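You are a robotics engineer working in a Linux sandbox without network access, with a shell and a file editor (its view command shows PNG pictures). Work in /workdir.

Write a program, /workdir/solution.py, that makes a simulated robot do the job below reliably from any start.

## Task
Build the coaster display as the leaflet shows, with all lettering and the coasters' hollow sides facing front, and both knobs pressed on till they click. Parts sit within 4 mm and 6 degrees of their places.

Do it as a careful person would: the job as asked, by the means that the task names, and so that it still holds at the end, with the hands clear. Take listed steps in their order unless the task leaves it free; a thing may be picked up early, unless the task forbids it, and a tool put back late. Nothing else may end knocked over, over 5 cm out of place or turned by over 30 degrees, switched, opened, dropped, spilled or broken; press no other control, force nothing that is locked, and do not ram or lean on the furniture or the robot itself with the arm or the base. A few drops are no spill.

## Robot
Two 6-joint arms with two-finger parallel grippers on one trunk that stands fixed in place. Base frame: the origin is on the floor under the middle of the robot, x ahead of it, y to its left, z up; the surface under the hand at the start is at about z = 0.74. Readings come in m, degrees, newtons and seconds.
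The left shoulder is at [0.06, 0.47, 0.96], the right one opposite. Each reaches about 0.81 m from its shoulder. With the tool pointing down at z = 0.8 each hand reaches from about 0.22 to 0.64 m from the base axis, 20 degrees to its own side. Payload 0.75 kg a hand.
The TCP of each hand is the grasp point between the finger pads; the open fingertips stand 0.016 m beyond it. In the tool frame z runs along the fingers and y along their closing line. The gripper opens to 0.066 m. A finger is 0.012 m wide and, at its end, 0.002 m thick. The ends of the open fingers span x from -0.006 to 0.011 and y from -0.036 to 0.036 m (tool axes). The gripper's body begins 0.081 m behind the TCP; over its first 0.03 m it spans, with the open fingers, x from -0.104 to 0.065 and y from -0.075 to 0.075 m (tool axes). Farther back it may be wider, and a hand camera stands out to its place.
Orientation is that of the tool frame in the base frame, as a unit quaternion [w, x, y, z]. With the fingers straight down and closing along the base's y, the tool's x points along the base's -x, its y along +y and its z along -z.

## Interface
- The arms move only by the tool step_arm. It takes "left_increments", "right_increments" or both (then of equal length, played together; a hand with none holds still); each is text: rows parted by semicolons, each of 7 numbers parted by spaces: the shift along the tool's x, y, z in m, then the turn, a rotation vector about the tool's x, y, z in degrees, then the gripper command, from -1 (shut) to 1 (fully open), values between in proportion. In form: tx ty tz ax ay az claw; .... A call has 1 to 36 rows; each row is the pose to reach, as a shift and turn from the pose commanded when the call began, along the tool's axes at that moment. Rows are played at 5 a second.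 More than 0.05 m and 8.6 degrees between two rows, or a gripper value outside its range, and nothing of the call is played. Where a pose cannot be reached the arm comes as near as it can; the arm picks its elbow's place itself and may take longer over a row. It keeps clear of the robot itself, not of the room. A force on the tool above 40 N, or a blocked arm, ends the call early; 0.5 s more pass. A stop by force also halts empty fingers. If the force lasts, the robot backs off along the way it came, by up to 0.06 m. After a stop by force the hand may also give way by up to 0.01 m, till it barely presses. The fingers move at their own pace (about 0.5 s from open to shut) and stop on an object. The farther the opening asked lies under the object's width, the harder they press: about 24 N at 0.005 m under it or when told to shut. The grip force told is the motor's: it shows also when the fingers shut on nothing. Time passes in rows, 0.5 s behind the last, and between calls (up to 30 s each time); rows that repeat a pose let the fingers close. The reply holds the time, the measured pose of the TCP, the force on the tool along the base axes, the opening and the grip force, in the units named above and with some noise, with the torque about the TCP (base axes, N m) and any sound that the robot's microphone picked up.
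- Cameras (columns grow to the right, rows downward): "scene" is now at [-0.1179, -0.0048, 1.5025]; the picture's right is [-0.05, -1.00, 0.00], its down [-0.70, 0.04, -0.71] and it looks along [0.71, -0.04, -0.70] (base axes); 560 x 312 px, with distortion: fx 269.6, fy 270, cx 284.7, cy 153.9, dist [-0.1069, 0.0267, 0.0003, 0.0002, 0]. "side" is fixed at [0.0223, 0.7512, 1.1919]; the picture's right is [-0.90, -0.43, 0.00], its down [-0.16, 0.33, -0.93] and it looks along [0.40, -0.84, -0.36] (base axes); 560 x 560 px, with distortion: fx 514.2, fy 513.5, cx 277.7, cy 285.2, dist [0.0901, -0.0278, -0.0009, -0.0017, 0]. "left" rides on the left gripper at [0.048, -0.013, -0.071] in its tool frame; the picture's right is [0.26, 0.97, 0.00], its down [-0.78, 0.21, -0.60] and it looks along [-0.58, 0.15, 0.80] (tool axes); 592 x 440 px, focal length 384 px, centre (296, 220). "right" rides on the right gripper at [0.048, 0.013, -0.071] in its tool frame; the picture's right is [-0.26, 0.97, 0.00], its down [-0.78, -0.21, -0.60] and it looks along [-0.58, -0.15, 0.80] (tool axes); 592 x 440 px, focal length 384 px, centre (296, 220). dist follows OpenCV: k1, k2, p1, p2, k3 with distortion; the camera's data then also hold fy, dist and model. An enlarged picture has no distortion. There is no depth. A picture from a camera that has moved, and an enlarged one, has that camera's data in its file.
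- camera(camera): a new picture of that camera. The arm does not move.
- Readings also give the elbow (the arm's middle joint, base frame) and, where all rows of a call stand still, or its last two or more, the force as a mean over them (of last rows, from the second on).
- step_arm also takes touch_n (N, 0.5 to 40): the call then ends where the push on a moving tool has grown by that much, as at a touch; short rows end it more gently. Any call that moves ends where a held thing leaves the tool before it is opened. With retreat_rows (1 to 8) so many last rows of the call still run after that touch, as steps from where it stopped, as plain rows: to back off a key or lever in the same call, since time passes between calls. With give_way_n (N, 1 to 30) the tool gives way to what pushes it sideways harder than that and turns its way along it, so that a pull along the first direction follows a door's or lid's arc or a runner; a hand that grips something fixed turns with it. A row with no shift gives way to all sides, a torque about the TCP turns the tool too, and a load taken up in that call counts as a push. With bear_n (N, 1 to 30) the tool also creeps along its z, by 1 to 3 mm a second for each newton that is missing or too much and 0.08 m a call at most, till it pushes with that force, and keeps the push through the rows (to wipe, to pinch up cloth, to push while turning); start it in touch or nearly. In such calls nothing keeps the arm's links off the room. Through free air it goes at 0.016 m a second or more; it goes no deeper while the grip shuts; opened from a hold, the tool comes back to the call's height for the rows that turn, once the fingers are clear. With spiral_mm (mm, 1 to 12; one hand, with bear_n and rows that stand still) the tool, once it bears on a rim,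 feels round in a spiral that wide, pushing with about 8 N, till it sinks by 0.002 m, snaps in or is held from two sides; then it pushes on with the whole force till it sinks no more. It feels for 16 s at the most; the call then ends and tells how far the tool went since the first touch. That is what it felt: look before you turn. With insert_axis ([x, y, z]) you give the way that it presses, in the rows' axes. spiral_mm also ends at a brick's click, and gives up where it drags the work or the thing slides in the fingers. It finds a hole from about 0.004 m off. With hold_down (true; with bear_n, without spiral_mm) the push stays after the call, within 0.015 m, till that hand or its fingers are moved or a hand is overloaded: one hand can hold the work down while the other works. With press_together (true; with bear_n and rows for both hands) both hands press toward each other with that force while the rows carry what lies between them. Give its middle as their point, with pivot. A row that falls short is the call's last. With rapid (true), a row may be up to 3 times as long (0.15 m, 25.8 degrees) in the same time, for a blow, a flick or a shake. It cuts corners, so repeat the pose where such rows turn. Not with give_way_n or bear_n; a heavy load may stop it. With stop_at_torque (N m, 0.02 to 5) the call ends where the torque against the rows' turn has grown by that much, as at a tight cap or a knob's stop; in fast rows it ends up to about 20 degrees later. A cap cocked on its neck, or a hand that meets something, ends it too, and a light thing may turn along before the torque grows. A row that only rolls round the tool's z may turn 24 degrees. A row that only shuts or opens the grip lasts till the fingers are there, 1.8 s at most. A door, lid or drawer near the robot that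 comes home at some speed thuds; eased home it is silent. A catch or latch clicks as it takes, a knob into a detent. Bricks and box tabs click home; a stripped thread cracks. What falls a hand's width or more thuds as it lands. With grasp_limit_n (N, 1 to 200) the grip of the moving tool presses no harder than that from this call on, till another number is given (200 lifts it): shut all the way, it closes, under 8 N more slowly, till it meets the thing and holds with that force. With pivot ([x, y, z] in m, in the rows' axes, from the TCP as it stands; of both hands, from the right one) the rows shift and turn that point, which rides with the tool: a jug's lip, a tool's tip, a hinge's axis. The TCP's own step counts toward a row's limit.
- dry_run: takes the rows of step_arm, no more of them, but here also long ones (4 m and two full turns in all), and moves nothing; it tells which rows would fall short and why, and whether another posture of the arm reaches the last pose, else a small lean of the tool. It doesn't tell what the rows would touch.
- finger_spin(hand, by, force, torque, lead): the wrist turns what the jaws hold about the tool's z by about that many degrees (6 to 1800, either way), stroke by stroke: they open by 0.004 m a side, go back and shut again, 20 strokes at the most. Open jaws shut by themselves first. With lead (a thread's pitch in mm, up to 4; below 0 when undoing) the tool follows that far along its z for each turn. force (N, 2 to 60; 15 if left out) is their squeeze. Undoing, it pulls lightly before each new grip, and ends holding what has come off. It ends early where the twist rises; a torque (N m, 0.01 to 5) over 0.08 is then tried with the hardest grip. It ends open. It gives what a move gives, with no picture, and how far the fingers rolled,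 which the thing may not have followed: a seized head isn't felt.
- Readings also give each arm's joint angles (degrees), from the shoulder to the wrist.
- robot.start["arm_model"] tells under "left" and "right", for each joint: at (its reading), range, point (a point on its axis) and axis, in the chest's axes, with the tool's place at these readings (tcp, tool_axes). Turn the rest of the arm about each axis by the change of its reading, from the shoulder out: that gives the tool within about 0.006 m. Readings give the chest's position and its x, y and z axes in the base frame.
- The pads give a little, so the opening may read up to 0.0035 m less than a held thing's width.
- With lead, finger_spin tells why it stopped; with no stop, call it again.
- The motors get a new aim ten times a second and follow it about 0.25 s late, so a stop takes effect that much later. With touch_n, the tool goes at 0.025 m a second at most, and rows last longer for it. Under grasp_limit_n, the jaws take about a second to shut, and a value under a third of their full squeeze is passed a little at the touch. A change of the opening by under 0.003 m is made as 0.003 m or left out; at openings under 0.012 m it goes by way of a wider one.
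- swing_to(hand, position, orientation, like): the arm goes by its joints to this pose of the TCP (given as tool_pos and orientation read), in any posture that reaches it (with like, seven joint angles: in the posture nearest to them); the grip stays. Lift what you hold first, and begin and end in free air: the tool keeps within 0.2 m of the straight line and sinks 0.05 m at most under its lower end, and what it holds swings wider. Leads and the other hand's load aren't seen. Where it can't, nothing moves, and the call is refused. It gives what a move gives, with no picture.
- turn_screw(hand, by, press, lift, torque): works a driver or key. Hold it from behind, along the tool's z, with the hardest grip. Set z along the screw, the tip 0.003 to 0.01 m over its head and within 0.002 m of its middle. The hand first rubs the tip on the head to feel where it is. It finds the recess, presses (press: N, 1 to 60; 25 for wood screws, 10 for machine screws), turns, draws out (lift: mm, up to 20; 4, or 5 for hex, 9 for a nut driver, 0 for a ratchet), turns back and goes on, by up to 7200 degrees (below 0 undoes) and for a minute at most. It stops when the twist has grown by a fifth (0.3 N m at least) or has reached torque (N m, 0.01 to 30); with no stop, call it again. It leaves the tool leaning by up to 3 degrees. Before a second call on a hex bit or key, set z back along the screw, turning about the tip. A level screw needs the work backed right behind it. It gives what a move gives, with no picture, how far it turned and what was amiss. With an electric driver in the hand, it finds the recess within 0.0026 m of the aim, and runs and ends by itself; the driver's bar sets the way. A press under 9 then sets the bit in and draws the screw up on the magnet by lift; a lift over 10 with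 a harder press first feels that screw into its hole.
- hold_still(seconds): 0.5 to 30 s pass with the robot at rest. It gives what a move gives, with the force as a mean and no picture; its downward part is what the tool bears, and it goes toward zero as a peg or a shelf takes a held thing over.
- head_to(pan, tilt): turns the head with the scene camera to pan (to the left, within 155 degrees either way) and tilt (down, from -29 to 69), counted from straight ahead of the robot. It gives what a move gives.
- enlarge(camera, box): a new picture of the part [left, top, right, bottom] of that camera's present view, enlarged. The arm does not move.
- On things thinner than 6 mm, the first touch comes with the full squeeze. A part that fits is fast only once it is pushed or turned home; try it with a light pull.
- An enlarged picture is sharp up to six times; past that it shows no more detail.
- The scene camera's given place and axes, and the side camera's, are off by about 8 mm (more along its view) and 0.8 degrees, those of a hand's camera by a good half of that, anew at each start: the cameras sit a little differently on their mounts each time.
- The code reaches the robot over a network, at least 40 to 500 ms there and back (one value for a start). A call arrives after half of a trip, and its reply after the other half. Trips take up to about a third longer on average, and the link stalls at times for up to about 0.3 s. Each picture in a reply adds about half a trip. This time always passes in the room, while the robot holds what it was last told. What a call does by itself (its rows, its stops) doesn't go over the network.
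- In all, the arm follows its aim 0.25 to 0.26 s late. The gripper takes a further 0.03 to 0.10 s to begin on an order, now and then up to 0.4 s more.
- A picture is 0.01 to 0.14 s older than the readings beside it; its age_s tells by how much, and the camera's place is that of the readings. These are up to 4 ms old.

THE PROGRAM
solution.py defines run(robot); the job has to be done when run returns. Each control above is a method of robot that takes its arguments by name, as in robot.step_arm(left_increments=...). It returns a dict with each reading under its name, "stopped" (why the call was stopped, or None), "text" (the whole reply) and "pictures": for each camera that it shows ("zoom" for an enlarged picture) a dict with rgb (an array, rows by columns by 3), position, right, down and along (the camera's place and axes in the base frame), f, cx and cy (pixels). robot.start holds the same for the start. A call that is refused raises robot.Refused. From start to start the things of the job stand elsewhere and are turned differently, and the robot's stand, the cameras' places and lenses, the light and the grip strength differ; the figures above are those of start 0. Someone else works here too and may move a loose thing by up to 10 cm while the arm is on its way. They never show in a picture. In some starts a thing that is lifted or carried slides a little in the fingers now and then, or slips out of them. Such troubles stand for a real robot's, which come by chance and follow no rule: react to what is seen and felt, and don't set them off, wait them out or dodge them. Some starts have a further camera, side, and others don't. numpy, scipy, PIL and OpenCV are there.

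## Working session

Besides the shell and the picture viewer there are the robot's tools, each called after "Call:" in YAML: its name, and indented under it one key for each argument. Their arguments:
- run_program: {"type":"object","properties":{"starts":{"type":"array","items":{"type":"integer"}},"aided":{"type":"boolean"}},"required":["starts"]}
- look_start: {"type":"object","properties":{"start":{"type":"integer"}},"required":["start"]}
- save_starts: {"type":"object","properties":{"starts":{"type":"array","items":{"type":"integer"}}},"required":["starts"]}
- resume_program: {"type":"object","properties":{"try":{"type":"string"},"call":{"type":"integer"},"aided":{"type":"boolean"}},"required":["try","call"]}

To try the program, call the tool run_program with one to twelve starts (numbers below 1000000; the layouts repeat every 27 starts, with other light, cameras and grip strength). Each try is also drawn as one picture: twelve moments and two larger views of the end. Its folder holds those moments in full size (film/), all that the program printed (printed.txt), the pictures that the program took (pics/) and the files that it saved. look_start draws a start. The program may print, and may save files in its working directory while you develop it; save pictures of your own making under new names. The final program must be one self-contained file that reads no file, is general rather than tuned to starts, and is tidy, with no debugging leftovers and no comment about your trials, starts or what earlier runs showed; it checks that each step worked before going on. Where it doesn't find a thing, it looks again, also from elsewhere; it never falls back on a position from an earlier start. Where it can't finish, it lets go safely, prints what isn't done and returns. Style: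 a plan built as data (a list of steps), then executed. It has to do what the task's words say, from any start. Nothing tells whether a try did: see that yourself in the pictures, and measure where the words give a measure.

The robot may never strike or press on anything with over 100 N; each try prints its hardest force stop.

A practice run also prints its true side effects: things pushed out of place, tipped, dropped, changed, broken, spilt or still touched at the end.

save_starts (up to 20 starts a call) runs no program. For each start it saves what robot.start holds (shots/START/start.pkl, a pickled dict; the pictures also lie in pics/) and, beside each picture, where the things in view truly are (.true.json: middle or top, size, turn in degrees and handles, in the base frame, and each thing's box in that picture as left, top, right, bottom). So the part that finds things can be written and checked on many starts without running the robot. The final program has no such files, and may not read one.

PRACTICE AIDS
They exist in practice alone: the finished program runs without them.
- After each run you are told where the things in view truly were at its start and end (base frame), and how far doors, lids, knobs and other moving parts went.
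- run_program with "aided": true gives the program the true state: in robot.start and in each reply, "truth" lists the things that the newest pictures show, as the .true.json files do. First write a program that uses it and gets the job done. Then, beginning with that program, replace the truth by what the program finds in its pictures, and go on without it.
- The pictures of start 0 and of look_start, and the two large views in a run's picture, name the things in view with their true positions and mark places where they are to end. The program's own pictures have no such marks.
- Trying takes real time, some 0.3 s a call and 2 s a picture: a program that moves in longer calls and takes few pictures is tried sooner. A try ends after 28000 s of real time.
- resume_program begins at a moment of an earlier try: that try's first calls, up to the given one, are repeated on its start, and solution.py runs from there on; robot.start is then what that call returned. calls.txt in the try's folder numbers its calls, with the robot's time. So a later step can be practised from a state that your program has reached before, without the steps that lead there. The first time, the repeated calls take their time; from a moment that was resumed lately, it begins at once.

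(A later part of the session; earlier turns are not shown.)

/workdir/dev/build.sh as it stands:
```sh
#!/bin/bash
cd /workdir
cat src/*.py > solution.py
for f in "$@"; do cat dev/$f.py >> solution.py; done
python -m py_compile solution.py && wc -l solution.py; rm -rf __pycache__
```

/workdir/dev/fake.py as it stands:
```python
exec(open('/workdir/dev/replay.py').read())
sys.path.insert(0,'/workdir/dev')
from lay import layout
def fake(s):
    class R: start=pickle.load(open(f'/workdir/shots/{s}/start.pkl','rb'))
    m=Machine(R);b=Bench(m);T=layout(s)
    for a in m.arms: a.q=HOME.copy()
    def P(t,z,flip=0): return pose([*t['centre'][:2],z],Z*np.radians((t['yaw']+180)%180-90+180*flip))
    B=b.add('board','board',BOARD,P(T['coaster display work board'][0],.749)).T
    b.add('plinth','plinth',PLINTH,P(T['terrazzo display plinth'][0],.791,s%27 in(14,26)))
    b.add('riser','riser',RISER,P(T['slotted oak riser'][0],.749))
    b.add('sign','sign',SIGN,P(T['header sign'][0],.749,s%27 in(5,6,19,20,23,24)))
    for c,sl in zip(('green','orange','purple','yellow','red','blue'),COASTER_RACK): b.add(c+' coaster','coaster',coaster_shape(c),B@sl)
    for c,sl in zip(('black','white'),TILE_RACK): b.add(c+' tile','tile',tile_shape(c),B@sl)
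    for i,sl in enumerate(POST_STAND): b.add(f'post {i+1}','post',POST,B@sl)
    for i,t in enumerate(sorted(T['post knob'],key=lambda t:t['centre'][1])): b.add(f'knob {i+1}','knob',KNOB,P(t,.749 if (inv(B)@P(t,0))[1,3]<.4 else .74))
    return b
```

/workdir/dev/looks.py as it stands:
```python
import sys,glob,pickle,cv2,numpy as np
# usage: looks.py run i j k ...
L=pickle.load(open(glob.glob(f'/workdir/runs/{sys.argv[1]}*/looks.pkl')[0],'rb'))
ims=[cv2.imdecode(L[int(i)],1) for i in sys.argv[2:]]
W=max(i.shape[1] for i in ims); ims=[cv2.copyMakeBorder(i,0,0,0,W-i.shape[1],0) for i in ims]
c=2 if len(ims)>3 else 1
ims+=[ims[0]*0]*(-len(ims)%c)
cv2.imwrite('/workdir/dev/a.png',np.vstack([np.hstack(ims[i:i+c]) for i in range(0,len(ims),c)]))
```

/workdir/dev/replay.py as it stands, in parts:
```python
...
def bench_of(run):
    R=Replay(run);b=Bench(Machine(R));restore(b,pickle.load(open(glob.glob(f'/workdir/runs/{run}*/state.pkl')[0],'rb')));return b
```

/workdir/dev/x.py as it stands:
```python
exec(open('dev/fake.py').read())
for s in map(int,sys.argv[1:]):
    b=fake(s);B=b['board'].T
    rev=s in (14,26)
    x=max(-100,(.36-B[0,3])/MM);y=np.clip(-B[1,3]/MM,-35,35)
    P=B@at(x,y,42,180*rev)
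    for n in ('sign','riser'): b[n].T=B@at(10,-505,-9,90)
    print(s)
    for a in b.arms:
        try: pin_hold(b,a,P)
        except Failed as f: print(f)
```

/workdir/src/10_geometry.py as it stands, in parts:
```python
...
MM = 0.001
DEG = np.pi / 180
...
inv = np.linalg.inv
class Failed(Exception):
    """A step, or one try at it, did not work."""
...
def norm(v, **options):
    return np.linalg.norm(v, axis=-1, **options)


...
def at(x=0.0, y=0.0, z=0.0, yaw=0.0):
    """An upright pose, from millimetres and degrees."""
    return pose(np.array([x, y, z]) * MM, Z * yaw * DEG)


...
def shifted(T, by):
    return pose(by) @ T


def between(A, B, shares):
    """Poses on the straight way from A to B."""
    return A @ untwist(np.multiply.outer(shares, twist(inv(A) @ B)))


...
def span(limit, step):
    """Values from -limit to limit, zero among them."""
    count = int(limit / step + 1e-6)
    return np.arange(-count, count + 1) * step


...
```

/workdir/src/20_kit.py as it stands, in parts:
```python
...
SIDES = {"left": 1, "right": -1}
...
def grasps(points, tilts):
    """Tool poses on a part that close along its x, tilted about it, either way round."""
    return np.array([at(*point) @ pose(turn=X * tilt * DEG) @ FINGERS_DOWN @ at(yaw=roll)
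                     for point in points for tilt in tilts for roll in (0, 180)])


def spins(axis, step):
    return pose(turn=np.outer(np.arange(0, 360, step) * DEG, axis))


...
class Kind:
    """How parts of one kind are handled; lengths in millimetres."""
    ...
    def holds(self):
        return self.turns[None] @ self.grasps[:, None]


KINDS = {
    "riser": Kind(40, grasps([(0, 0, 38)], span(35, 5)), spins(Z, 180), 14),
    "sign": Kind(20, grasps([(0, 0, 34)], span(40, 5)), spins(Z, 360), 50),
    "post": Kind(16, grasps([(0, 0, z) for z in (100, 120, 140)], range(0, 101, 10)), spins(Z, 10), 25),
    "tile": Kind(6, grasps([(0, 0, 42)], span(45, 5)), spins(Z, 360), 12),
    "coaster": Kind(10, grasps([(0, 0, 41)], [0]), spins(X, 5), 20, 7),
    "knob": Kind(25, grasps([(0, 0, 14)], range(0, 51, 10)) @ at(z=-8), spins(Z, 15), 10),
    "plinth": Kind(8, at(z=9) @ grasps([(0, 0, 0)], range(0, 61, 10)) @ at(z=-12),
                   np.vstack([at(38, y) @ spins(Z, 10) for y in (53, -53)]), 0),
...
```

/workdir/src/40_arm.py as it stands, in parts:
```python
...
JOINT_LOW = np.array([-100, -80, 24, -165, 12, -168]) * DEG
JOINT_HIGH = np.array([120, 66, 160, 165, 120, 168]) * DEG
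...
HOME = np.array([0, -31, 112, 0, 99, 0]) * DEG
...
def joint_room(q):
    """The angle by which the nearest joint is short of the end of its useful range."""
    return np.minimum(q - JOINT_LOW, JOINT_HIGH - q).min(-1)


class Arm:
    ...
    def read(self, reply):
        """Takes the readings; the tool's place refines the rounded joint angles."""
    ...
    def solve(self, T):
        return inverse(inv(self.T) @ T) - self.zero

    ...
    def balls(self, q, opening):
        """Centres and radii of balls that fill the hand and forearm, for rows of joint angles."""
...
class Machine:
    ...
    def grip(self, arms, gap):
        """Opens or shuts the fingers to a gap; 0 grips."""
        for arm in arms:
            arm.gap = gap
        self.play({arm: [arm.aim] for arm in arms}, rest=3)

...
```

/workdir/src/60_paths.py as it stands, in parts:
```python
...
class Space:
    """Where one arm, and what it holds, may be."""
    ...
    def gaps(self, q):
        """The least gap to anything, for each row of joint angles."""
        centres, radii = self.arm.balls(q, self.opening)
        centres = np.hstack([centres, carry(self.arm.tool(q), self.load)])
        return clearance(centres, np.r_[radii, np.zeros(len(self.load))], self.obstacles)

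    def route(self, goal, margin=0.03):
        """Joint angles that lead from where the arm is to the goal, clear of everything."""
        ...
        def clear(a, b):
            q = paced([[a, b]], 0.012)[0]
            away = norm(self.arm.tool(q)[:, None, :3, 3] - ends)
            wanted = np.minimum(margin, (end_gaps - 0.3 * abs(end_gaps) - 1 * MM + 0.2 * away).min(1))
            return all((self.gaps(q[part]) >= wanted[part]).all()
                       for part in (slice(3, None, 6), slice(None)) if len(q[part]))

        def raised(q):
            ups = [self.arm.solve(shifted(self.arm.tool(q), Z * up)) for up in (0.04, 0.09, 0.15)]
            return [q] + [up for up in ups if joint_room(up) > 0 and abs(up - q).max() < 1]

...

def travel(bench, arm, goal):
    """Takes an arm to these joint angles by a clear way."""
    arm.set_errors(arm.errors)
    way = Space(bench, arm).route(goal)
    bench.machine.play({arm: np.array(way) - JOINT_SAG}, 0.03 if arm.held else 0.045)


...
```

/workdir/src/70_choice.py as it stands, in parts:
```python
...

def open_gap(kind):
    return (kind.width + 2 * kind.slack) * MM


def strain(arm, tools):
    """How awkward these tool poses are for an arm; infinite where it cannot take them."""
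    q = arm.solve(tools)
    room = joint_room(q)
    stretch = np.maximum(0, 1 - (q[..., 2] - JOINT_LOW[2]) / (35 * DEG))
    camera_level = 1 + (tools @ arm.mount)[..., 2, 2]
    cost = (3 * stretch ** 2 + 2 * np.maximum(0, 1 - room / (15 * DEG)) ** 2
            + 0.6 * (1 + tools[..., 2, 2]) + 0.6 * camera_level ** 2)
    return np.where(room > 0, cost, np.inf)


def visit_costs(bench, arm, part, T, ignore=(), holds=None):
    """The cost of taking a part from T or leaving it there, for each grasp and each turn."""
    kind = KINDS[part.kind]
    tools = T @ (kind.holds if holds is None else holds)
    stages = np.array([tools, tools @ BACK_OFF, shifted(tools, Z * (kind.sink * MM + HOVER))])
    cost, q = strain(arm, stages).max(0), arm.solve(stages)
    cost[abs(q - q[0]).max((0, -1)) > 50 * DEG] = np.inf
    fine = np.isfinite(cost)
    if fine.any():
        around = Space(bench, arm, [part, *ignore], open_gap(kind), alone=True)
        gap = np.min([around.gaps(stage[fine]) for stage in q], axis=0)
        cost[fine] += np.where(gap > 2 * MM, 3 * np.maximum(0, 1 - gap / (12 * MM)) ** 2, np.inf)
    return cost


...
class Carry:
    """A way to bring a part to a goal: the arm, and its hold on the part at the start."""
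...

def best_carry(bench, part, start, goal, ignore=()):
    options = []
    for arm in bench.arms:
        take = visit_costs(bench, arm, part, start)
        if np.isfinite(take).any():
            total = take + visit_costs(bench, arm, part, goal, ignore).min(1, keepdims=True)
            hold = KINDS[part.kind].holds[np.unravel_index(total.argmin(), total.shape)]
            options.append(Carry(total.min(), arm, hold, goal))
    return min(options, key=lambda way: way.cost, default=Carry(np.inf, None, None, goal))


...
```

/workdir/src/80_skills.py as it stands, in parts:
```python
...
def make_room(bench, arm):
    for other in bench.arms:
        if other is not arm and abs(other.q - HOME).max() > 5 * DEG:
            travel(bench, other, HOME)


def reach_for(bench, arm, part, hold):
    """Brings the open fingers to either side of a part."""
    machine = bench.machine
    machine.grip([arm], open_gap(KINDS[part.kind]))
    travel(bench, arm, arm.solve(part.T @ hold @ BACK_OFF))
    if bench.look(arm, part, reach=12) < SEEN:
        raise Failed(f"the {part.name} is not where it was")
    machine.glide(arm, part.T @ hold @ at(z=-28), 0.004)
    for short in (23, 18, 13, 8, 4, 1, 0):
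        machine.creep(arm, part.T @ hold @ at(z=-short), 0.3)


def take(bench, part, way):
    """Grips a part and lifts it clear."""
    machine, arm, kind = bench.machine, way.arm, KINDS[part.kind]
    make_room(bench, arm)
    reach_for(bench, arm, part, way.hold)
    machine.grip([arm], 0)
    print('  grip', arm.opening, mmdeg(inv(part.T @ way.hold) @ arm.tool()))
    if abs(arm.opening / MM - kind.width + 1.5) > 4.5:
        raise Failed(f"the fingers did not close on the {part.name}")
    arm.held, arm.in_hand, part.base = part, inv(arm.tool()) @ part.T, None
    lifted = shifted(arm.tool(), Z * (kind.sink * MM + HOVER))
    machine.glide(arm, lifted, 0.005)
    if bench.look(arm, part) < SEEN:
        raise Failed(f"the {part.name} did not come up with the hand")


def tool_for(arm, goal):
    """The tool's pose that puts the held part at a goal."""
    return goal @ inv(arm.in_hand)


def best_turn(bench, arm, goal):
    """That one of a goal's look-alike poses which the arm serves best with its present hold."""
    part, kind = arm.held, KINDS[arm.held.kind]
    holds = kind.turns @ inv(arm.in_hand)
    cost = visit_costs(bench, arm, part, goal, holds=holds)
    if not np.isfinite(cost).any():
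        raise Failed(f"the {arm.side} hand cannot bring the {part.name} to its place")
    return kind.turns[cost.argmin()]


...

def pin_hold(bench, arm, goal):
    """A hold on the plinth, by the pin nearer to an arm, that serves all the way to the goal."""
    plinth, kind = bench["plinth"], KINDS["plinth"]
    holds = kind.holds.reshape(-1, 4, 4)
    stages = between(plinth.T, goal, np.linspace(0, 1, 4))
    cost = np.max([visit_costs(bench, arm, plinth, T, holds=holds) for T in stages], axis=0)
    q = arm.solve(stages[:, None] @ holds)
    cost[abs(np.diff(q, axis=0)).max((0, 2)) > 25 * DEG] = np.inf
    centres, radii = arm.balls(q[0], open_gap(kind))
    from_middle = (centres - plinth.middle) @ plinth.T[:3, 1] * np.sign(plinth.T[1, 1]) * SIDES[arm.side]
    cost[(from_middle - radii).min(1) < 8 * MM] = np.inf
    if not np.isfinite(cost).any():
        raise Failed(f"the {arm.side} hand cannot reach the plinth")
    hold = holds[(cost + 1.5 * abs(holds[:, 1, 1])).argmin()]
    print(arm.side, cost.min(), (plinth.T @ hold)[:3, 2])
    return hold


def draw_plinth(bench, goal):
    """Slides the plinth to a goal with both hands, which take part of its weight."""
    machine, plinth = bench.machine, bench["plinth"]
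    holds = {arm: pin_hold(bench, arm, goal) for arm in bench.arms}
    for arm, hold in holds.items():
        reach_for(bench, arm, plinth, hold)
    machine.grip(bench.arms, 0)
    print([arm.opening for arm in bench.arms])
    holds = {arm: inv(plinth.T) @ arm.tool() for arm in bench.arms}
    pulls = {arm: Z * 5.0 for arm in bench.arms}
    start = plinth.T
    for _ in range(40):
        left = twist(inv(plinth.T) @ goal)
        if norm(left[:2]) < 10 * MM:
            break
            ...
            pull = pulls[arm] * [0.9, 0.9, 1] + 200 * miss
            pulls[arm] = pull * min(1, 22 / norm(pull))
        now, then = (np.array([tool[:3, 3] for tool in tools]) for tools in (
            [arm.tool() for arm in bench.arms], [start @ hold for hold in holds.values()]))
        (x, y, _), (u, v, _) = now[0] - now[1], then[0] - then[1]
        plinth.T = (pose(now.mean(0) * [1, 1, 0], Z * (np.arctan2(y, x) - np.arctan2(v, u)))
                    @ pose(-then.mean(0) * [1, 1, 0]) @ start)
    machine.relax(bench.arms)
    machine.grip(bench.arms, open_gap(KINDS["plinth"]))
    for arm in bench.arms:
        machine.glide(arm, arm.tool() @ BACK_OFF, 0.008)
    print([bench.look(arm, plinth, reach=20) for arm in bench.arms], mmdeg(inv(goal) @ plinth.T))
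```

```bash
cd /workdir && python - <<'E'
p='src/20_kit.py';s=open(p).read()
old=s[s.index('    "plinth": Kind(8'):]
new='''}
# The plinth is held by a pin, or by the wall between a coaster slot and its front.
HANDLES = [
    Kind(8, at(z=9) @ grasps([(0, 0, 0)], range(0, 61, 10)) @ at(z=-12),
         np.vstack([at(38, y) @ spins(Z, 10) for y in (53, -53)]), 0),
    Kind(48, grasps([(-41, y, 8) for y in (120, -120)], span(45, 5)), spins(Z, 360), 0, 3),
]
'''
s=s.replace(old,new)
s=s.replace('''        return self.turns[None] @ self.grasps[:, None]
''','''        return self.turns[None] @ self.grasps[:, None]

    @property
    def gap(self):
        return (self.width + 2 * self.slack) * MM
''')
open(p,'w').write(s)
p='src/70_choice.py';s=open(p).read()
s=s.replace(s[s.index("def open_gap"):s.index("def strain")],"")
s=s.replace(s[s.index("def visit_costs"):s.index("    stages = np.array")],'''def visit_costs(bench, arm, kind, tools, ignore):
    """The cost of taking or leaving a part with the tool at each of these poses."""
''')
s=s.replace("Space(bench, arm, [part, *ignore], open_gap(kind), alone=True)","Space(bench, arm, ignore, kind.gap, alone=True)")
s=s.replace(s[s.index("def best_carry"):s.index("    return min(options, key=lambda way: way.cost, default=Carry(np.inf, None, None, goal))")],'''def best_carry(bench, part, start, goal, ignore=()):
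    kind, options = KINDS[part.kind], []
    for arm in bench.arms:
        take = visit_costs(bench, arm, kind, start @ kind.holds, [part])
        if np.isfinite(take).any():
            leave = visit_costs(bench, arm, kind, goal @ kind.holds, [part, *ignore])
            total = take + leave.min(1, keepdims=True)
            options.append(Carry(total.min(), arm, kind.holds.reshape(-1, 4, 4)[total.argmin()], goal))
''')
s+='''

def best_handle(bench, arm, goal):
    """A handle of the plinth on an arm's own side, and a hold on it that serves up to the goal."""
    plinth, options = bench["plinth"], []
    stages = between(plinth.T, goal, np.linspace(0, 1, 4))
    outward = plinth.T[:3, 1] * np.sign(plinth.T[1, 1]) * SIDES[arm.side]
    for rank, handle in enumerate(HANDLES):
        holds = handle.holds.reshape(-1, 4, 4)
        cost = np.max([visit_costs(bench, arm, handle, T @ holds, [plinth]) for T in stages], axis=0)
        q = arm.solve(stages[:, None] @ holds)
        cost[abs(np.diff(q, axis=0)).max((0, 2)) > 25 * DEG] = np.inf
        centres, radii = arm.balls(q[0], handle.gap)
        cost[((centres - plinth.middle) @ outward - radii).min(1) < 8 * MM] = np.inf
        cost += 1.5 * (rank + abs(holds[:, 1, 1]))
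        options.append((cost.min(), handle, holds[cost.argmin()]))
    print(arm.side, [(round(c, 1), (plinth.T @ h)[:3, 2]) for c, _, h in options])
    cost, handle, hold = min(options, key=lambda option: option[0])
    if not np.isfinite(cost):
        raise Failed(f"the {arm.side} hand cannot reach the plinth")
    return handle, hold
'''
open(p,'w').write(s)
p='src/80_skills.py';s=open(p).read()
s=s.replace(s[s.index('def pin_hold'):s.index('def draw_plinth')],'')
s=s.replace('''    holds = {arm: pin_hold(bench, arm, goal) for arm in bench.arms}
    for arm, hold in holds.items():
        reach_for(bench, arm, plinth, hold)
''','''    handles = {arm: best_handle(bench, arm, goal) for arm in bench.arms}
    for arm, (handle, hold) in handles.items():
        make_room(bench, arm) if arm is bench.arms[0] else None
        reach_for(bench, arm, plinth, handle, hold)
''')
s=s.replace('''    machine.grip(bench.arms, open_gap(KINDS["plinth"]))
    for arm in bench.arms:
''','''    for arm, (handle, _) in handles.items():
        machine.grip([arm], handle.gap)
''')
s=s.replace("def reach_for(bench, arm, part, hold):","def reach_for(bench, arm, part, kind, hold):").replace("machine.grip([arm], open_gap(KINDS[part.kind]))\n    travel","machine.grip([arm], kind.gap)\n    travel").replace("reach_for(bench, arm, part, way.hold)","reach_for(bench, arm, part, kind, way.hold)").replace("open_gap(KINDS[part.kind])","KINDS[part.kind].gap")
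s=s.replace('''    holds = kind.turns @ inv(arm.in_hand)
    cost = visit_costs(bench, arm, part, goal, holds=holds)
''','''    cost = visit_costs(bench, arm, kind, tool_for(arm, goal @ kind.turns), [part])
''')
open(p,'w').write(s)
E
sed -i 's/pin_hold/best_handle/' dev/x.py; python dev/x.py 4 6 10 16 18 21 22 24 26 | tr '\n' ' '; dev/build.sh debug t3
```

```text
4 left [(np.float64(1.9), array([ 0.29, -0.71, -0.64])), (np.float64(1.6), array([ 0.01, -0.42, -0.91]))] right [(np.float64(2.3), array([ 0.41,  0.76, -0.5 ])), (np.float64(1.8), array([-0.01,  0.34, -0.94]))] 6 left [(np.float64(0.4), array([ 0.08, -0.49, -0.87])), (np.float64(1.5), array([-0.  , -0.09, -1.  ]))] right [(np.float64(inf), array([ 0., -0., -1.])), (np.float64(1.8), array([ 0.01,  0.5 , -0.87]))] 10 left [(np.float64(3.1), array([ 0.3 , -0.81, -0.5 ])), (np.float64(1.6), array([ 0.  , -0.57, -0.82]))] right [(np.float64(1.0), array([ 0.26,  0.72, -0.64])), (np.float64(1.5), array([ 0.  ,  0.17, -0.98]))] 16 left [(np.float64(inf), array([ 0., -0., -1.])), (np.float64(1.8), array([-0.01, -0.57, -0.82]))] right [(np.float64(0.5), array([ 0.12,  0.63, -0.77])), (np.float64(1.5), array([ 0.  ,  0.09, -1.  ]))] 18 left [(np.float64(0.8), array([ 0.25, -0.72, -0.64])), (np.float64(1.5), array([-0.  , -0.09, -1.  ]))] right [(np.float64(2.5), array([ 0.31,  0.81, -0.5 ])), (np.float64(1.8), array([ 0.01,  0.42, -0.91]))] 21 left [(np.float64(2.2), array([ 0.38, -0.33, -0.87])), (np.float64(1.6), array([-0.  , -0.26, -0.97]))] right [(np.float64(2.2), array([ 0.31,  0.81, -0.5 ])), (np.float64(1.5), array([ 0.01,  0.34, -0.94]))] 22 left [(np.float64(inf), array([ 0., -0., -1.])), (np.float64(1.8), array([-0.02, -0.57, -0.82]))] right [(np.float64(0.4), array([ 0.13,  0.63, -0.77])), (np.float64(1.5),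 array([ 0.  ,  0.09, -1.  ]))] 24 left [(np.float64(inf), array([ 0., -0., -1.])), (np.float64(1.9), array([ 0.  , -0.57, -0.82]))] right [(np.float64(1.3), array([ 0.26,  0.72, -0.64])), (np.float64(1.5), array([ 0.  ,  0.26, -0.97]))] 26 left [(np.float64(0.7), array([ 0.11, -0.76, -0.64])), (np.float64(inf), array([ 0.02,  0.71, -0.71]))] right [(np.float64(0.1), array([ 0.02,  0.5 , -0.87])), (np.float64(3.1), array([ 0.02,  0.64, -0.77]))] 1488 solution.py
```

Call:
run_program:
  starts: [2]
  aided: true

```text
start 2: the program ran to its end; ended at 387 s after 242 calls; force stops 0; side effects: none; picture: runs/017_start2/film.png
truly, at the start (base frame, m): terrazzo display plinth middle [0.501, 0.001, 0.777], turned -89.0 degrees; slotted oak riser middle [0.376, -0.001, 0.771], turned -89.0 degrees; purple display coaster middle [0.394, -0.321, 0.8], turned -89.0 degrees; blue display coaster middle [0.556, -0.302, 0.8], turned -89.0 degrees; green display coaster middle [0.286, -0.323, 0.8], turned -89.0 degrees; yellow display coaster middle [0.448, -0.304, 0.8], turned -89.0 degrees; orange display coaster middle [0.34, -0.306, 0.8], turned -89.0 degrees; red display coaster middle [0.502, -0.319, 0.8], turned -89.0 degrees; sign post middle [0.525, 0.342, 0.852], turned -89.0 degrees; sign post middle [0.526, 0.272, 0.852], turned -89.0 degrees; header sign middle [0.296, -0.002, 0.769], turned -89.0 degrees; black price tile middle [0.346, 0.303, 0.774], turned -89.0 degrees; white price tile middle [0.286, 0.302, 0.774], turned -89.0 degrees; post knob middle [0.435, 0.34, 0.762], turned -89.0 degrees; post knob middle [0.418, 0.241, 0.762], turned -166.0 degrees; coaster display work board middle [0.416, 0.0, 0.753], turned -89.0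 degrees
truly, at the end (base frame, m): terrazzo display plinth middle [0.36, -0.001, 0.777], turned -88.0 degrees; slotted oak riser middle [0.397, 0.001, 0.813], turned -88.0 degrees; purple display coaster middle [0.393, -0.321, 0.8], turned -89.0 degrees; blue display coaster middle [0.555, -0.302, 0.8], turned -89.0 degrees; green display coaster middle [0.285, -0.323, 0.8], turned -89.0 degrees; yellow display coaster middle [0.447, -0.304, 0.8], turned -89.0 degrees; orange display coaster middle [0.339, -0.306, 0.8], turned -89.0 degrees; red display coaster middle [0.501, -0.319, 0.8], turned -89.0 degrees; sign post middle [0.524, 0.342, 0.852], turned -89.0 degrees; sign post middle [0.525, 0.272, 0.852], turned -89.0 degrees; header sign middle [0.419, 0.444, 0.76], turned -179.0 degrees; black price tile middle [0.344, 0.304, 0.774], turned -89.0 degrees; white price tile middle [0.285, 0.302, 0.774], turned -89.0 degrees; post knob middle [0.434, 0.34, 0.762], turned -89.0 degrees; post knob middle [0.417, 0.241, 0.762], turned -166.0 degrees
 0.55  0.5 ]
   entry [ 0.97  3.3  -0.36  0.56 -0.04 -0.21] [-4.3 -0.8 -0.4]
   -2 [ 0.87  3.05 -0.69  0.54 -0.04 -0.22] [-3.9 -0.1  7.4]
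   -4 [ 0.82  2.84 -0.77  0.51  0.02 -0.13] [-8.8 -0.2  9.5]
   look 10 riser 0.96 part [ -0.7    2.23 -10.83   0.56   0.23  -0.11] arm [-0.75 -0.11  0.39]
   seen [ 0.87  3.36 -0.28 -0.01  0.14 -0.36] [-8.8 -0.2  9.5]
   look 11 riser 1.00 part [ 1.15  3.53 -0.    0.   -0.   -0.38] arm [-0.73 -0.06  0.43]
  left 1.0 [ 1.03  3.43 -0.    0.   -0.   -0.39]
left [(np.float64(0.4), array([ 0.1 , -0.49, -0.87])), (np.float64(1.5), array([ 0.  , -0.09, -1.  ]))]
right [(np.float64(0.4), array([ 0.1 ,  0.64, -0.77])), (np.float64(1.5), array([-0.  ,  0.09, -1.  ]))]
   look 12 plinth 0.94 part [-0.17 -0.15  0.01 -0.    0.   -0.07] arm [ 0.43 -0.6  -0.53]
   look 13 plinth 0.96 part [-0.04 -0.03  0.01  0.    0.   -0.02] arm [-0.18  0.28  0.37]
[0.0078, 0.0078]
   look 14 plinth 0.98 part [ 0.55  0.1   0.08  0.   -0.   -0.08] arm [ 0.62 -0.19 -0.76]
   look 15 plinth 0.99 part [-0.16  0.01  0.15 -0.    0.   -0.04] arm [-0.7   0.33  0.04]
[np.float32(0.98339903), np.float32(0.98879075)] [ 8.72 -1.03  0.01  0.01  0.01  1.13]
riser right 0.04753833198278228 199
   look 16 riser 1.00 part [ 0.01 -0.08 -0.    0.    0.    0.  ] arm [-0.72  0.14  0.77]
  grip 0.0398 [-0.19 -0.3   0.21 -0.05  0.09  0.04]
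   look 17 riser 0.96 part [-0.94  4.88 25.34  0.49  0.3  -0.12] arm [-0.47 -0.24 -0.15]
   look 18 riser 0.97 part [445.84  23.4   71.16  -1.09  -1.06 -88.14] arm [-0.52  0.35  0.  ]
   look 19 riser 0.97 part [ -4.5   -1.43 -22.12  -0.07   0.2   -0.19] arm [-1.28  0.08 -0.48]
   entry [-0.57 -2.03 12.63 -0.22  0.03  0.17] [-4.9 -5.6 -3.1]
   12 [-0.31 -1.04 11.36 -0.06 -0.01  0.1 ] [-1.7 -3.6 -2.6]
   8 [ 0.99  0.25  9.97  0.19 -0.28 -0.01] [ 0.  -0.1 -2.4]
   4 [ 0.86  0.45  6.45  0.17 -0.2   0.09] [-0.9 -0.7 -2.6]
   1 [ 1.09  0.63  3.96  0.16 -0.25  0.14] [-0.6  0.8 -1.2]
   -4 [ 1.05  0.52 -0.04  0.16 -0.21  0.08] [-1.8 -2.5  5. ]
   look 20 riser 0.95 part [  2.59   1.94 -21.87   0.22  -0.09   0.11] arm [-0.82  0.15 -0.22]
   seen [ 0.66  0.52 -0.18 -0.11 -0.71  0.04] [-1.8 -2.5  5. ]
   look 21 riser 0.98 part [-0.28  0.41  0.    0.   -0.    0.11] arm [-0.47 -0.3   0.98]
  left 0.9813083 [-0.21  0.4  -0.    0.    0.    0.07]
post 1 left 0.8690829549024978 240
goal [-0.6509032333563548, 0.22511415375931, 2.200443730821231, 1.8393467784434747, 0.6123463426024602, 0.7833875739577291] [0.04 0.02]
FAILED the left arm has no clear way
```

```bash
cd /workdir && python - <<'E'
p='src/60_paths.py';s=open(p).read()
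old=s[s.index("        def raised(q):"):s.index("def travel(")]
new='''        def escapes(q):
            """Ways out of an end, straight up or back, each as a list that starts at the end."""
            tool = self.arm.tool(q)
            outs = self.arm.solve(np.array([shifted(tool @ at(z=-back), Z * up * MM) for back, up in (
                (0, 40), (0, 90), (0, 150), (50, 0), (50, 70), (100, 0))]))
            return [[q]] + [[q, out] for out in outs
                            if joint_room(out) > 0 and abs(out - q).max() < 1 and clear(q, out)]

        def length(way):
            return norm(np.diff(way, axis=0)).sum()

        if clear(start, goal):
            return [goal]
        trees = [escapes(start), escapes(goal)]
        for first, last in sorted(itertools.product(*trees), key=lambda two: length(two[0] + two[1][::-1])):
            if clear(first[-1], last[-1]):
                return first[1:] + last[::-1]
        random = np.random.default_rng(0)
        for turn in range(1200):
            sample = random.uniform(JOINT_LOW, JOINT_HIGH)
            sample += random.uniform(0, 0.8) * (random.choice([start, goal, HOME]) - sample)
            branch = min(trees[turn % 2], key=lambda way: norm(way[-1] - sample))
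            node = branch[-1] + (sample - branch[-1]) * min(1, 0.6 / norm(sample - branch[-1]))
            if clear(branch[-1], node):
                trees[turn % 2].append(branch + [node])
                other = min(trees[1 - turn % 2], key=lambda way: norm(way[-1] - node))
                if clear(node, other[-1]):
                    way = (branch + [node] + other[::-1])[::-1 if turn % 2 else 1]
                    for index in range(len(way) - 2, 0, -1):
                        if clear(way[index - 1], way[index + 1]):
                            del way[index]
                    return way[1:]
        print('goal', goal.tolist(), end_gaps)
        raise Failed(f"the {self.arm.side} arm has no clear way")


'''
s=s.replace(old,new)
open(p,'w').write(s)
E
cat > dev/y.py <<'E'
exec(open('dev/replay.py').read())
b=bench_of('017');arm=b.arms[0]
g=np.array([-0.6509032333563548, 0.22511415375931, 2.200443730821231, 1.8393467784434747, 0.6123463426024602, 0.7833875739577291])
S=Space(b,arm);t=time.time();print(arm.tool(g));print(np.array(S.route(g))/DEG,time.time()-t)
obs=S.obstacles
for o in obs:
    S.obstacles=[o];x=S.gaps(g[None])[0]
    if x<.039: print(o.name,x)
E
python dev/y.py; dev/build.sh debug t3
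```

```text
[[ 0.5   0.02  0.86  0.5 ]
 [ 0.01 -1.    0.02  0.27]
 [ 0.86  0.   -0.5   0.91]
 [ 0.    0.    0.    1.  ]]
[[-42.69   4.38 131.93  96.74  38.    50.7 ]
 [-37.29  12.9  126.08 105.39  35.08  44.88]] 0.034635305404663086
post 1 0.01943567675577384
1501 solution.py
```

Call:
run_program:
  starts: [2]
  aided: true

```text
start 2: the program ran to its end; ended at 1117 s after 735 calls; force stops 0; side effects: cd knob0 is still touched; picture: runs/018_start2/film.png
truly, at the start (base frame, m): terrazzo display plinth middle [0.501, 0.001, 0.777], turned -89.0 degrees; slotted oak riser middle [0.376, -0.001, 0.771], turned -89.0 degrees; purple display coaster middle [0.394, -0.321, 0.8], turned -89.0 degrees; blue display coaster middle [0.556, -0.302, 0.8], turned -89.0 degrees; green display coaster middle [0.286, -0.323, 0.8], turned -89.0 degrees; yellow display coaster middle [0.448, -0.304, 0.8], turned -89.0 degrees; orange display coaster middle [0.34, -0.306, 0.8], turned -89.0 degrees; red display coaster middle [0.502, -0.319, 0.8], turned -89.0 degrees; sign post middle [0.525, 0.342, 0.852], turned -89.0 degrees; sign post middle [0.526, 0.272, 0.852], turned -89.0 degrees; header sign middle [0.296, -0.002, 0.769], turned -89.0 degrees; black price tile middle [0.346, 0.303, 0.774], turned -89.0 degrees; white price tile middle [0.286, 0.302, 0.774], turned -89.0 degrees; post knob middle [0.435, 0.34, 0.762], turned -89.0 degrees; post knob middle [0.418, 0.241, 0.762], turned -166.0 degrees; coaster display work board middle [0.416, 0.0, 0.753], turned -89.0 degrees
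truly, at the end (base frame, m): terrazzo display plinth middle [0.358, -0.001, 0.777], turned -88.0 degrees; slotted oak riser middle [0.395, 0.0, 0.813], turned -88.0 degrees; purple display coaster middle [0.392, 0.104, 0.868], turned -88.0 degrees; blue display coaster middle [0.396, -0.003, 0.868], turned -88.0 degrees; green display coaster middle [0.399, -0.105, 0.868], turned -89.0 degrees; yellow display coaster middle [0.344, 0.107, 0.823], turned -88.0 degrees; orange display coaster middle [0.347, -0.004, 0.823], turned -88.0 degrees; red display coaster middle [0.349, -0.109, 0.823], turned -88.0 degrees; sign post middle [0.39, 0.18, 0.871], turned 147.0 degrees; sign post middle [0.4, -0.18, 0.871], turned -139.0 degrees; header sign middle [0.395, -0.001, 0.943], turned -88.0 degrees; black price tile middle [0.309, 0.05, 0.8], turned -88.0 degrees; white price tile middle [0.312, -0.056, 0.8], turned -89.0 degrees; post knob middle [0.437, 0.341, 0.793], turned -89.0 degrees; post knob middle [0.417, 0.241, 0.762], turned -166.0 degrees; coaster display work board middle [0.415, 0.0, 0.753], turned -89.0 degrees
  -1.11   0.51] arm [-0.53 -0.4   0.21]
   entry [ 0.07 -2.33 22.3  -0.06  0.06  0.11] [1.1 0.  1. ]
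   18 [ 0.2  -2.16 18.8  -0.15  0.04  0.23] [1.4 0.1 0.2]
   14 [ 0.27 -1.81 15.03 -0.09  0.02  0.22] [0.8 0.5 0.5]
   11 [ 0.53 -1.05 11.68 -0.16 -0.01  0.25] [-0.2 -0.3  0.3]
   7 [ 0.47 -0.94  7.87 -0.19  0.03  0.22] [-0.1 -0.7 -0.4]
   0 [ 0.45 -0.01  1.33 -0.09  0.02  0.19] [0.1 0.7 2.1]
   -4 [ 0.84  0.1   1.24 -0.08 -0.09  0.24] [0.2 0.1 9.7]
   look 80 red coaster 0.84 part [  0.53   1.86 -29.21   0.17   0.39   0.28] arm [-0.61 -0.3   0.11]
   seen [-0.17 -0.03  1.36  0.57  0.24  0.3 ] [0.2 0.1 9.7]
   look 81 red coaster 0.81 part [-0.12 -1.87  0.1  -0.   -0.38 -0.01] arm [-0.91  0.23 -0.28]
  left 0.81434804 [-0.1  -1.81  0.12 -0.   -0.38 -0.03]
sign left 0.15252403964208314 673
   look 82 sign 0.99 part [ 0.   -0.17  0.   -0.   -0.    0.02] arm [ 0.68 -0.4  -0.3 ]
  grip 0.0195 [0.38 0.08 0.92 0.12 0.04 0.04]
   look 83 sign 0.99 part [-0.25 -3.39 66.63 -0.23  0.46  0.09] arm [ 1.16 -0.71  0.08]
   look 84 sign 0.94 part [438.91 -25.1  189.29   0.04  -0.47  89.96] arm [ 1.43 -0.28  1.07]
   look 85 sign 0.92 part [  1.78  -2.23 -13.91  -0.06  -0.03   0.79] arm [ 1.31 -0.09 -0.9 ]
   entry [ 1.15  0.52 48.74  0.24 -0.01 -0.05] [ 0.5 -0.7 -0.2]
   48 [ 1.36  0.51 44.86  0.27 -0.03  0.05] [ 2.  -3.1  0.5]
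   44 [ 0.2  -0.06 41.32  0.12  0.2  -0.15] [ 1.9 -2.6 -0.1]
   40 [ 0.54 -0.01 40.85  0.28  0.02 -0.03] [ 0.5 -0.9 -0.5]
   37 [ 0.22  0.79 35.87  0.47  0.08 -0.02] [ 2.4 -1.4  0. ]
   30 [-0.87  0.17 26.94  0.24  0.17 -0.25] [ 2.5 -1.8 -1.2]
   23 [-0.82  0.32 22.12  0.14  0.18 -0.27] [-1.1  1.5 -1.9]
   16 [-0.5  -0.27 16.63 -0.1  -0.01 -0.32] [ 2.2 -2.   0.4]
   9 [-0.39 -0.4  11.43 -0.17 -0.07 -0.19] [ 0.9 -1.   0.6]
   2 [-0.07 -0.02  3.17 -0.14 -0.16 -0.1 ] [-0.7  0.3 -1.2]
   -4 [ 0.32 -1.5   1.33 -0.57 -0.31 -0.08] [ 2.2 -2.5  4.8]
   look 86 sign 0.92 part [ -0.73  -3.   -57.59  -0.17  -0.04   0.01] arm [ 0.82 -0.24 -0.43]
   seen [ 0.7  -1.35  1.31 -0.05 -0.12  0.18] [ 2.2 -2.5  4.8]
   look 87 sign 0.95 part [ 1.67  0.79  0.05  0.01 -0.    0.25] arm [ 1.13 -0.28 -0.36]
  left 0.94925535 [ 1.61  0.52 -0.   -0.    0.    0.22]
knob 1 left 5.771660485786947 719
   look 88 knob 1 0.77 part [0.49 0.13 0.   0.   0.   0.01] arm [ 0.87 -1.   -0.24]
  grip 0.0242 [-1.21 -1.46 -0.06  0.16 -0.15  0.01]
   look 89 knob 1 0.91 part [ 3.12  0.95 30.59  0.11 -1.19  1.31] arm [ 0.35  0.   -0.32]
FAILED the left hand cannot bring the knob 1 to its place
```

```bash
cd /workdir && awk '/^riser (left|right)/{c++} c>=2' runs/018_start2/printed.txt | grep -E "^[a-z]|entry|wiggle|seen|left " | cut -c1-110; grep look runs/018_start2/printed.txt | awk '{for(i=1;i<=NF;i++) if($i=="part") printf "%s:%s ", $2,$(i-1)}'; python dev/looks.py 018 25 37 49 67 85 89
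```

```text
riser left 0.04460134662019293 197
   entry [ 1.22 -2.05 15.22 -0.2  -0.13 -0.11] [ 1.4 -0.4 -2.7]
   wiggle [ 0.51 -0.92 10.22 -0.34 -0.05  0.05] [-1.2  1.2  4.4]
   wiggle [ 0.5  -0.8  10.13 -0.34 -0.07 -0.04] [-1.   2.4  4.4]
   wiggle [ 0.1  -0.2   2.64 -0.    0.13 -0.01] [ 1.5 -0.4 -2.4]
   seen [ 0.68 -0.49 -0.28  0.06 -0.89  0.04] [-4.   4.3 -0.5]
  left 0.9393878 [-0.02 -0.46 -0.    0.   -0.    0.09]
post 1 left 0.9013585014474759 241
   entry [-1.02  1.5  25.23  0.34  0.17  0.1 ] [-0.9  2.2  0.8]
   wiggle [-1.25 -2.79 14.19  0.02  0.22 -0.09] [ 1.7 -2.2  1.2]
   wiggle [ 3.26 -0.36  3.03 -0.11 -0.66  0.03] [-0.1  0.3  3.3]
   wiggle [ 2.58 -3.17  2.55 -0.3  -0.59 -0.09] [ 2.  -2.1  2.9]
   wiggle [ 3.64  0.97  1.7  -0.06 -0.63 -0.02] [ 0.1 -1.   2.8]
   seen [-0.69  0.21  3.26 -0.39  0.79 -0.36] [ 0.1 -1.   2.8]
  left 0.7479773 [-0.09 -0.4   0.11 -0.58  0.82 -0.  ]
post 2 left 0.032881896343002016 287
   entry [ 0.89  1.22 29.33  0.61 -0.18 -0.27] [ 0.4 -0.1  1.7]
   wiggle [ 0.04 -1.28 19.56  0.06 -0.04 -0.06] [ 0.1 -0.4  0. ]
   wiggle [ 2.09  3.17  3.58  0.68 -0.39  0.06] [-1.2  1.   8.3]
   wiggle [ 2.03  2.08  3.13  0.64 -0.36 -0.04] [-2.2  1.4  7.1]
   wiggle [ 1.94  1.4   2.83  0.54 -0.23 -0.05] [-2.7  1.7  6. ]
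   seen [-0.3  -0.02  2.61 -0.88  1.2  -0.03] [-2.7  1.7  6. ]
  left 0.80925906 [-0.19  0.02  0.    0.05  0.01 -0.  ]
black tile left 0.03231471634272337 333
   entry [-0.65  0.33 11.97  0.25 -0.06 -0.12] [-1.1  1.5  0.5]
   seen [ 1.37 -2.33 -0.1  -0.2   0.03  0.01] [-0.2  1.4  7.5]
  left 0.86096007 [-0.14 -0.67  0.25  0.01 -0.54  0.1 ]
white tile left 0.045586181387602794 373
   entry [-1.62  1.9  10.53  0.45  0.39  0.09] [-2.6  5.9  0.7]
   seen [ 0.04 -1.25 -0.37 -0.14  0.11 -0.01] [ 0.1 -0.2  8. ]
  left 0.8928366 [-0.14 -0.71 -0.07  0.03 -0.25 -0.18]
purple coaster right 0.1581581242054087 413
   entry [ 0.47 10.8  16.25  0.08  0.05 -0.13] [-0.7 -1.   0.6]
   wiggle [ 0.72  1.77  1.89  0.36 -0.24 -0.34] [-0.8 -2.1  3.7]
   wiggle [ 0.87  2.89  0.91  0.62 -0.3  -0.22] [-3.7 -4.6  2.1]
   seen [-0.13  3.22  1.53  0.27  0.05 -0.27] [-3.7 -4.6  2.1]
  left 0.93085104 [ 0.71 -1.04  0.74  0.   -0.16 -0.33]
blue coaster right 0.04938439391714028 457
   entry [-0.21  3.88 20.86  0.07  0.08 -0.07] [ 3.2  4.9 -0.3]
   wiggle [-0.07  1.39 13.9   0.09 -0.17 -0.15] [ 0.9  1.1 -1. ]
   wiggle [ 0.74 -0.03 11.98 -0.   -0.35 -0.2 ] [-0.1 -0.6 -1.4]
   wiggle [-0.06  0.13 10.16  0.   -0.29  0.1 ] [-0.3 -1.6 -1.9]
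   wiggle [ 0.94 -1.09  3.98  0.12 -0.46 -0.1 ] [ 0.5  0.7 -0.7]
   seen [ 0.37 -0.97  4.65  0.53  0.02 -0.09] [ 0.5  0.7 -0.7]
  left 0.9514336 [ 0.93 -1.6   0.49 -0.    0.13 -0.26]
green coaster right 0.03106344805578092 501
   entry [ 0.23  0.51 29.32  0.69 -0.68 -0.02] [0.8 0.  0.8]
   wiggle [ 1.01 -2.65 20.31  0.04 -0.31 -0.2 ] [-1.8 -1.4 -1.5]
   wiggle [-0.26 -1.53 16.32  0.08 -0.06 -0.25] [ 0.1 -0.6 -0.2]
   wiggle [ 1.01 -1.41 10.84  0.07 -0.2  -0.1 ] [-0.1 -0.2 -0.7]
   wiggle [ 0.73 -2.6   1.86  0.1  -0.   -0.33] [-1.1 -1.  -0.7]
   seen [ 0.56 -2.52  1.67 -0.14 -0.17 -0.36] [-1.1 -1.  -0.7]
  left 0.9053528 [ 1.06  1.01  0.54  0.   -0.32 -0.3 ]
yellow coaster right 0.7137703255152208 545
   entry [ 0.6   8.42 20.23 -0.03 -0.13 -0.12] [-0.1 -0.8 -0.1]
   wiggle [ 0.59  3.02  1.51  0.75 -0.23 -0.04] [-0.8  0.   7.6]
   wiggle [ 0.62  2.89  1.49  0.75 -0.3  -0.25] [-0.8  0.   6.2]
   wiggle [ 0.53  2.71  1.51  0.63 -0.16 -0.16] [-0.9 -2.4  5.7]
   wiggle [ 0.65  2.59  1.41  0.73 -0.21 -0.27] [-1.8 -2.7  5.5]
   seen [-0.29  2.83  1.42  0.86  0.02 -0.08] [-1.8 -2.7  5.5]
  left 0.82212806 [ 0.33  2.01 -0.06 -0.   -0.07 -0.41]
orange coaster right 0.5571577793875312 590
   entry [ 0.34  3.67 21.35 -0.   -0.26  0.25] [0.3 0.9 0.8]
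   seen [0.26 2.22 0.67 1.56 0.02 0.04] [-0.5 -1.8  7.7]
  left 0.61126095 [ 0.17 -1.54  0.18  0.   -0.15 -0.2 ]
red coaster right 0.6003202030524729 631
   entry [ 0.07 -2.33 22.3  -0.06  0.06  0.11] [1.1 0.  1. ]
   seen [-0.17 -0.03  1.36  0.57  0.24  0.3 ] [0.2 0.1 9.7]
  left 0.81434804 [-0.1  -1.81  0.12 -0.   -0.38 -0.03]
sign left 0.15252403964208314 673
   entry [ 1.15  0.52 48.74  0.24 -0.01 -0.05] [ 0.5 -0.7 -0.2]
   seen [ 0.7  -1.35  1.31 -0.05 -0.12  0.18] [ 2.2 -2.5  4.8]
  left 0.94925535 [ 1.61  0.52 -0.   -0.    0.    0.22]
knob 1 left 5.771660485786947 719
FAILED the left hand cannot bring the knob 1 to its place
0:0.88 1:0.98 2:1.00 3:1.00 4:0.99 5:0.99 6:1.00 7:0.97 8:1.00 9:0.98 10:0.95 11:0.97 12:0.93 13:0.95 14:0.99 15:0.99 16:0.98 17:0.97 18:0.96 19:0.99 20:0.96 21:0.94 22:0.84 23:0.81 24:0.82 25:0.90 26:0.84 27:0.75 28:0.76 29:0.49 30:0.92 31:0.93 32:0.86 33:0.81 34:0.92 35:0.69 36:0.70 37:0.43 38:0.55 39:0.86 40:0.96 41:0.98 42:0.76 43:0.79 44:0.57 45:0.89 46:0.99 47:0.79 48:0.85 49:0.84 50:0.77 51:0.93 52:0.97 53:0.77 54:0.82 55:0.83 56:0.72 57:0.95 58:0.90 59:0.78 60:0.99 61:0.99 62:0.99 63:0.91 64:0.75 65:0.67 66:0.60 67:0.60 68:0.58 69:0.82 70:0.75 71:0.90 72:0.55 73:0.60 74:0.67 75:0.61 76:0.83 77:0.93 78:0.91 79:0.91 80:0.84 81:0.81 82:0.99 83:0.99 84:0.94 85:0.92 86:0.92 87:0.95 88:0.77 89:0.91 
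```

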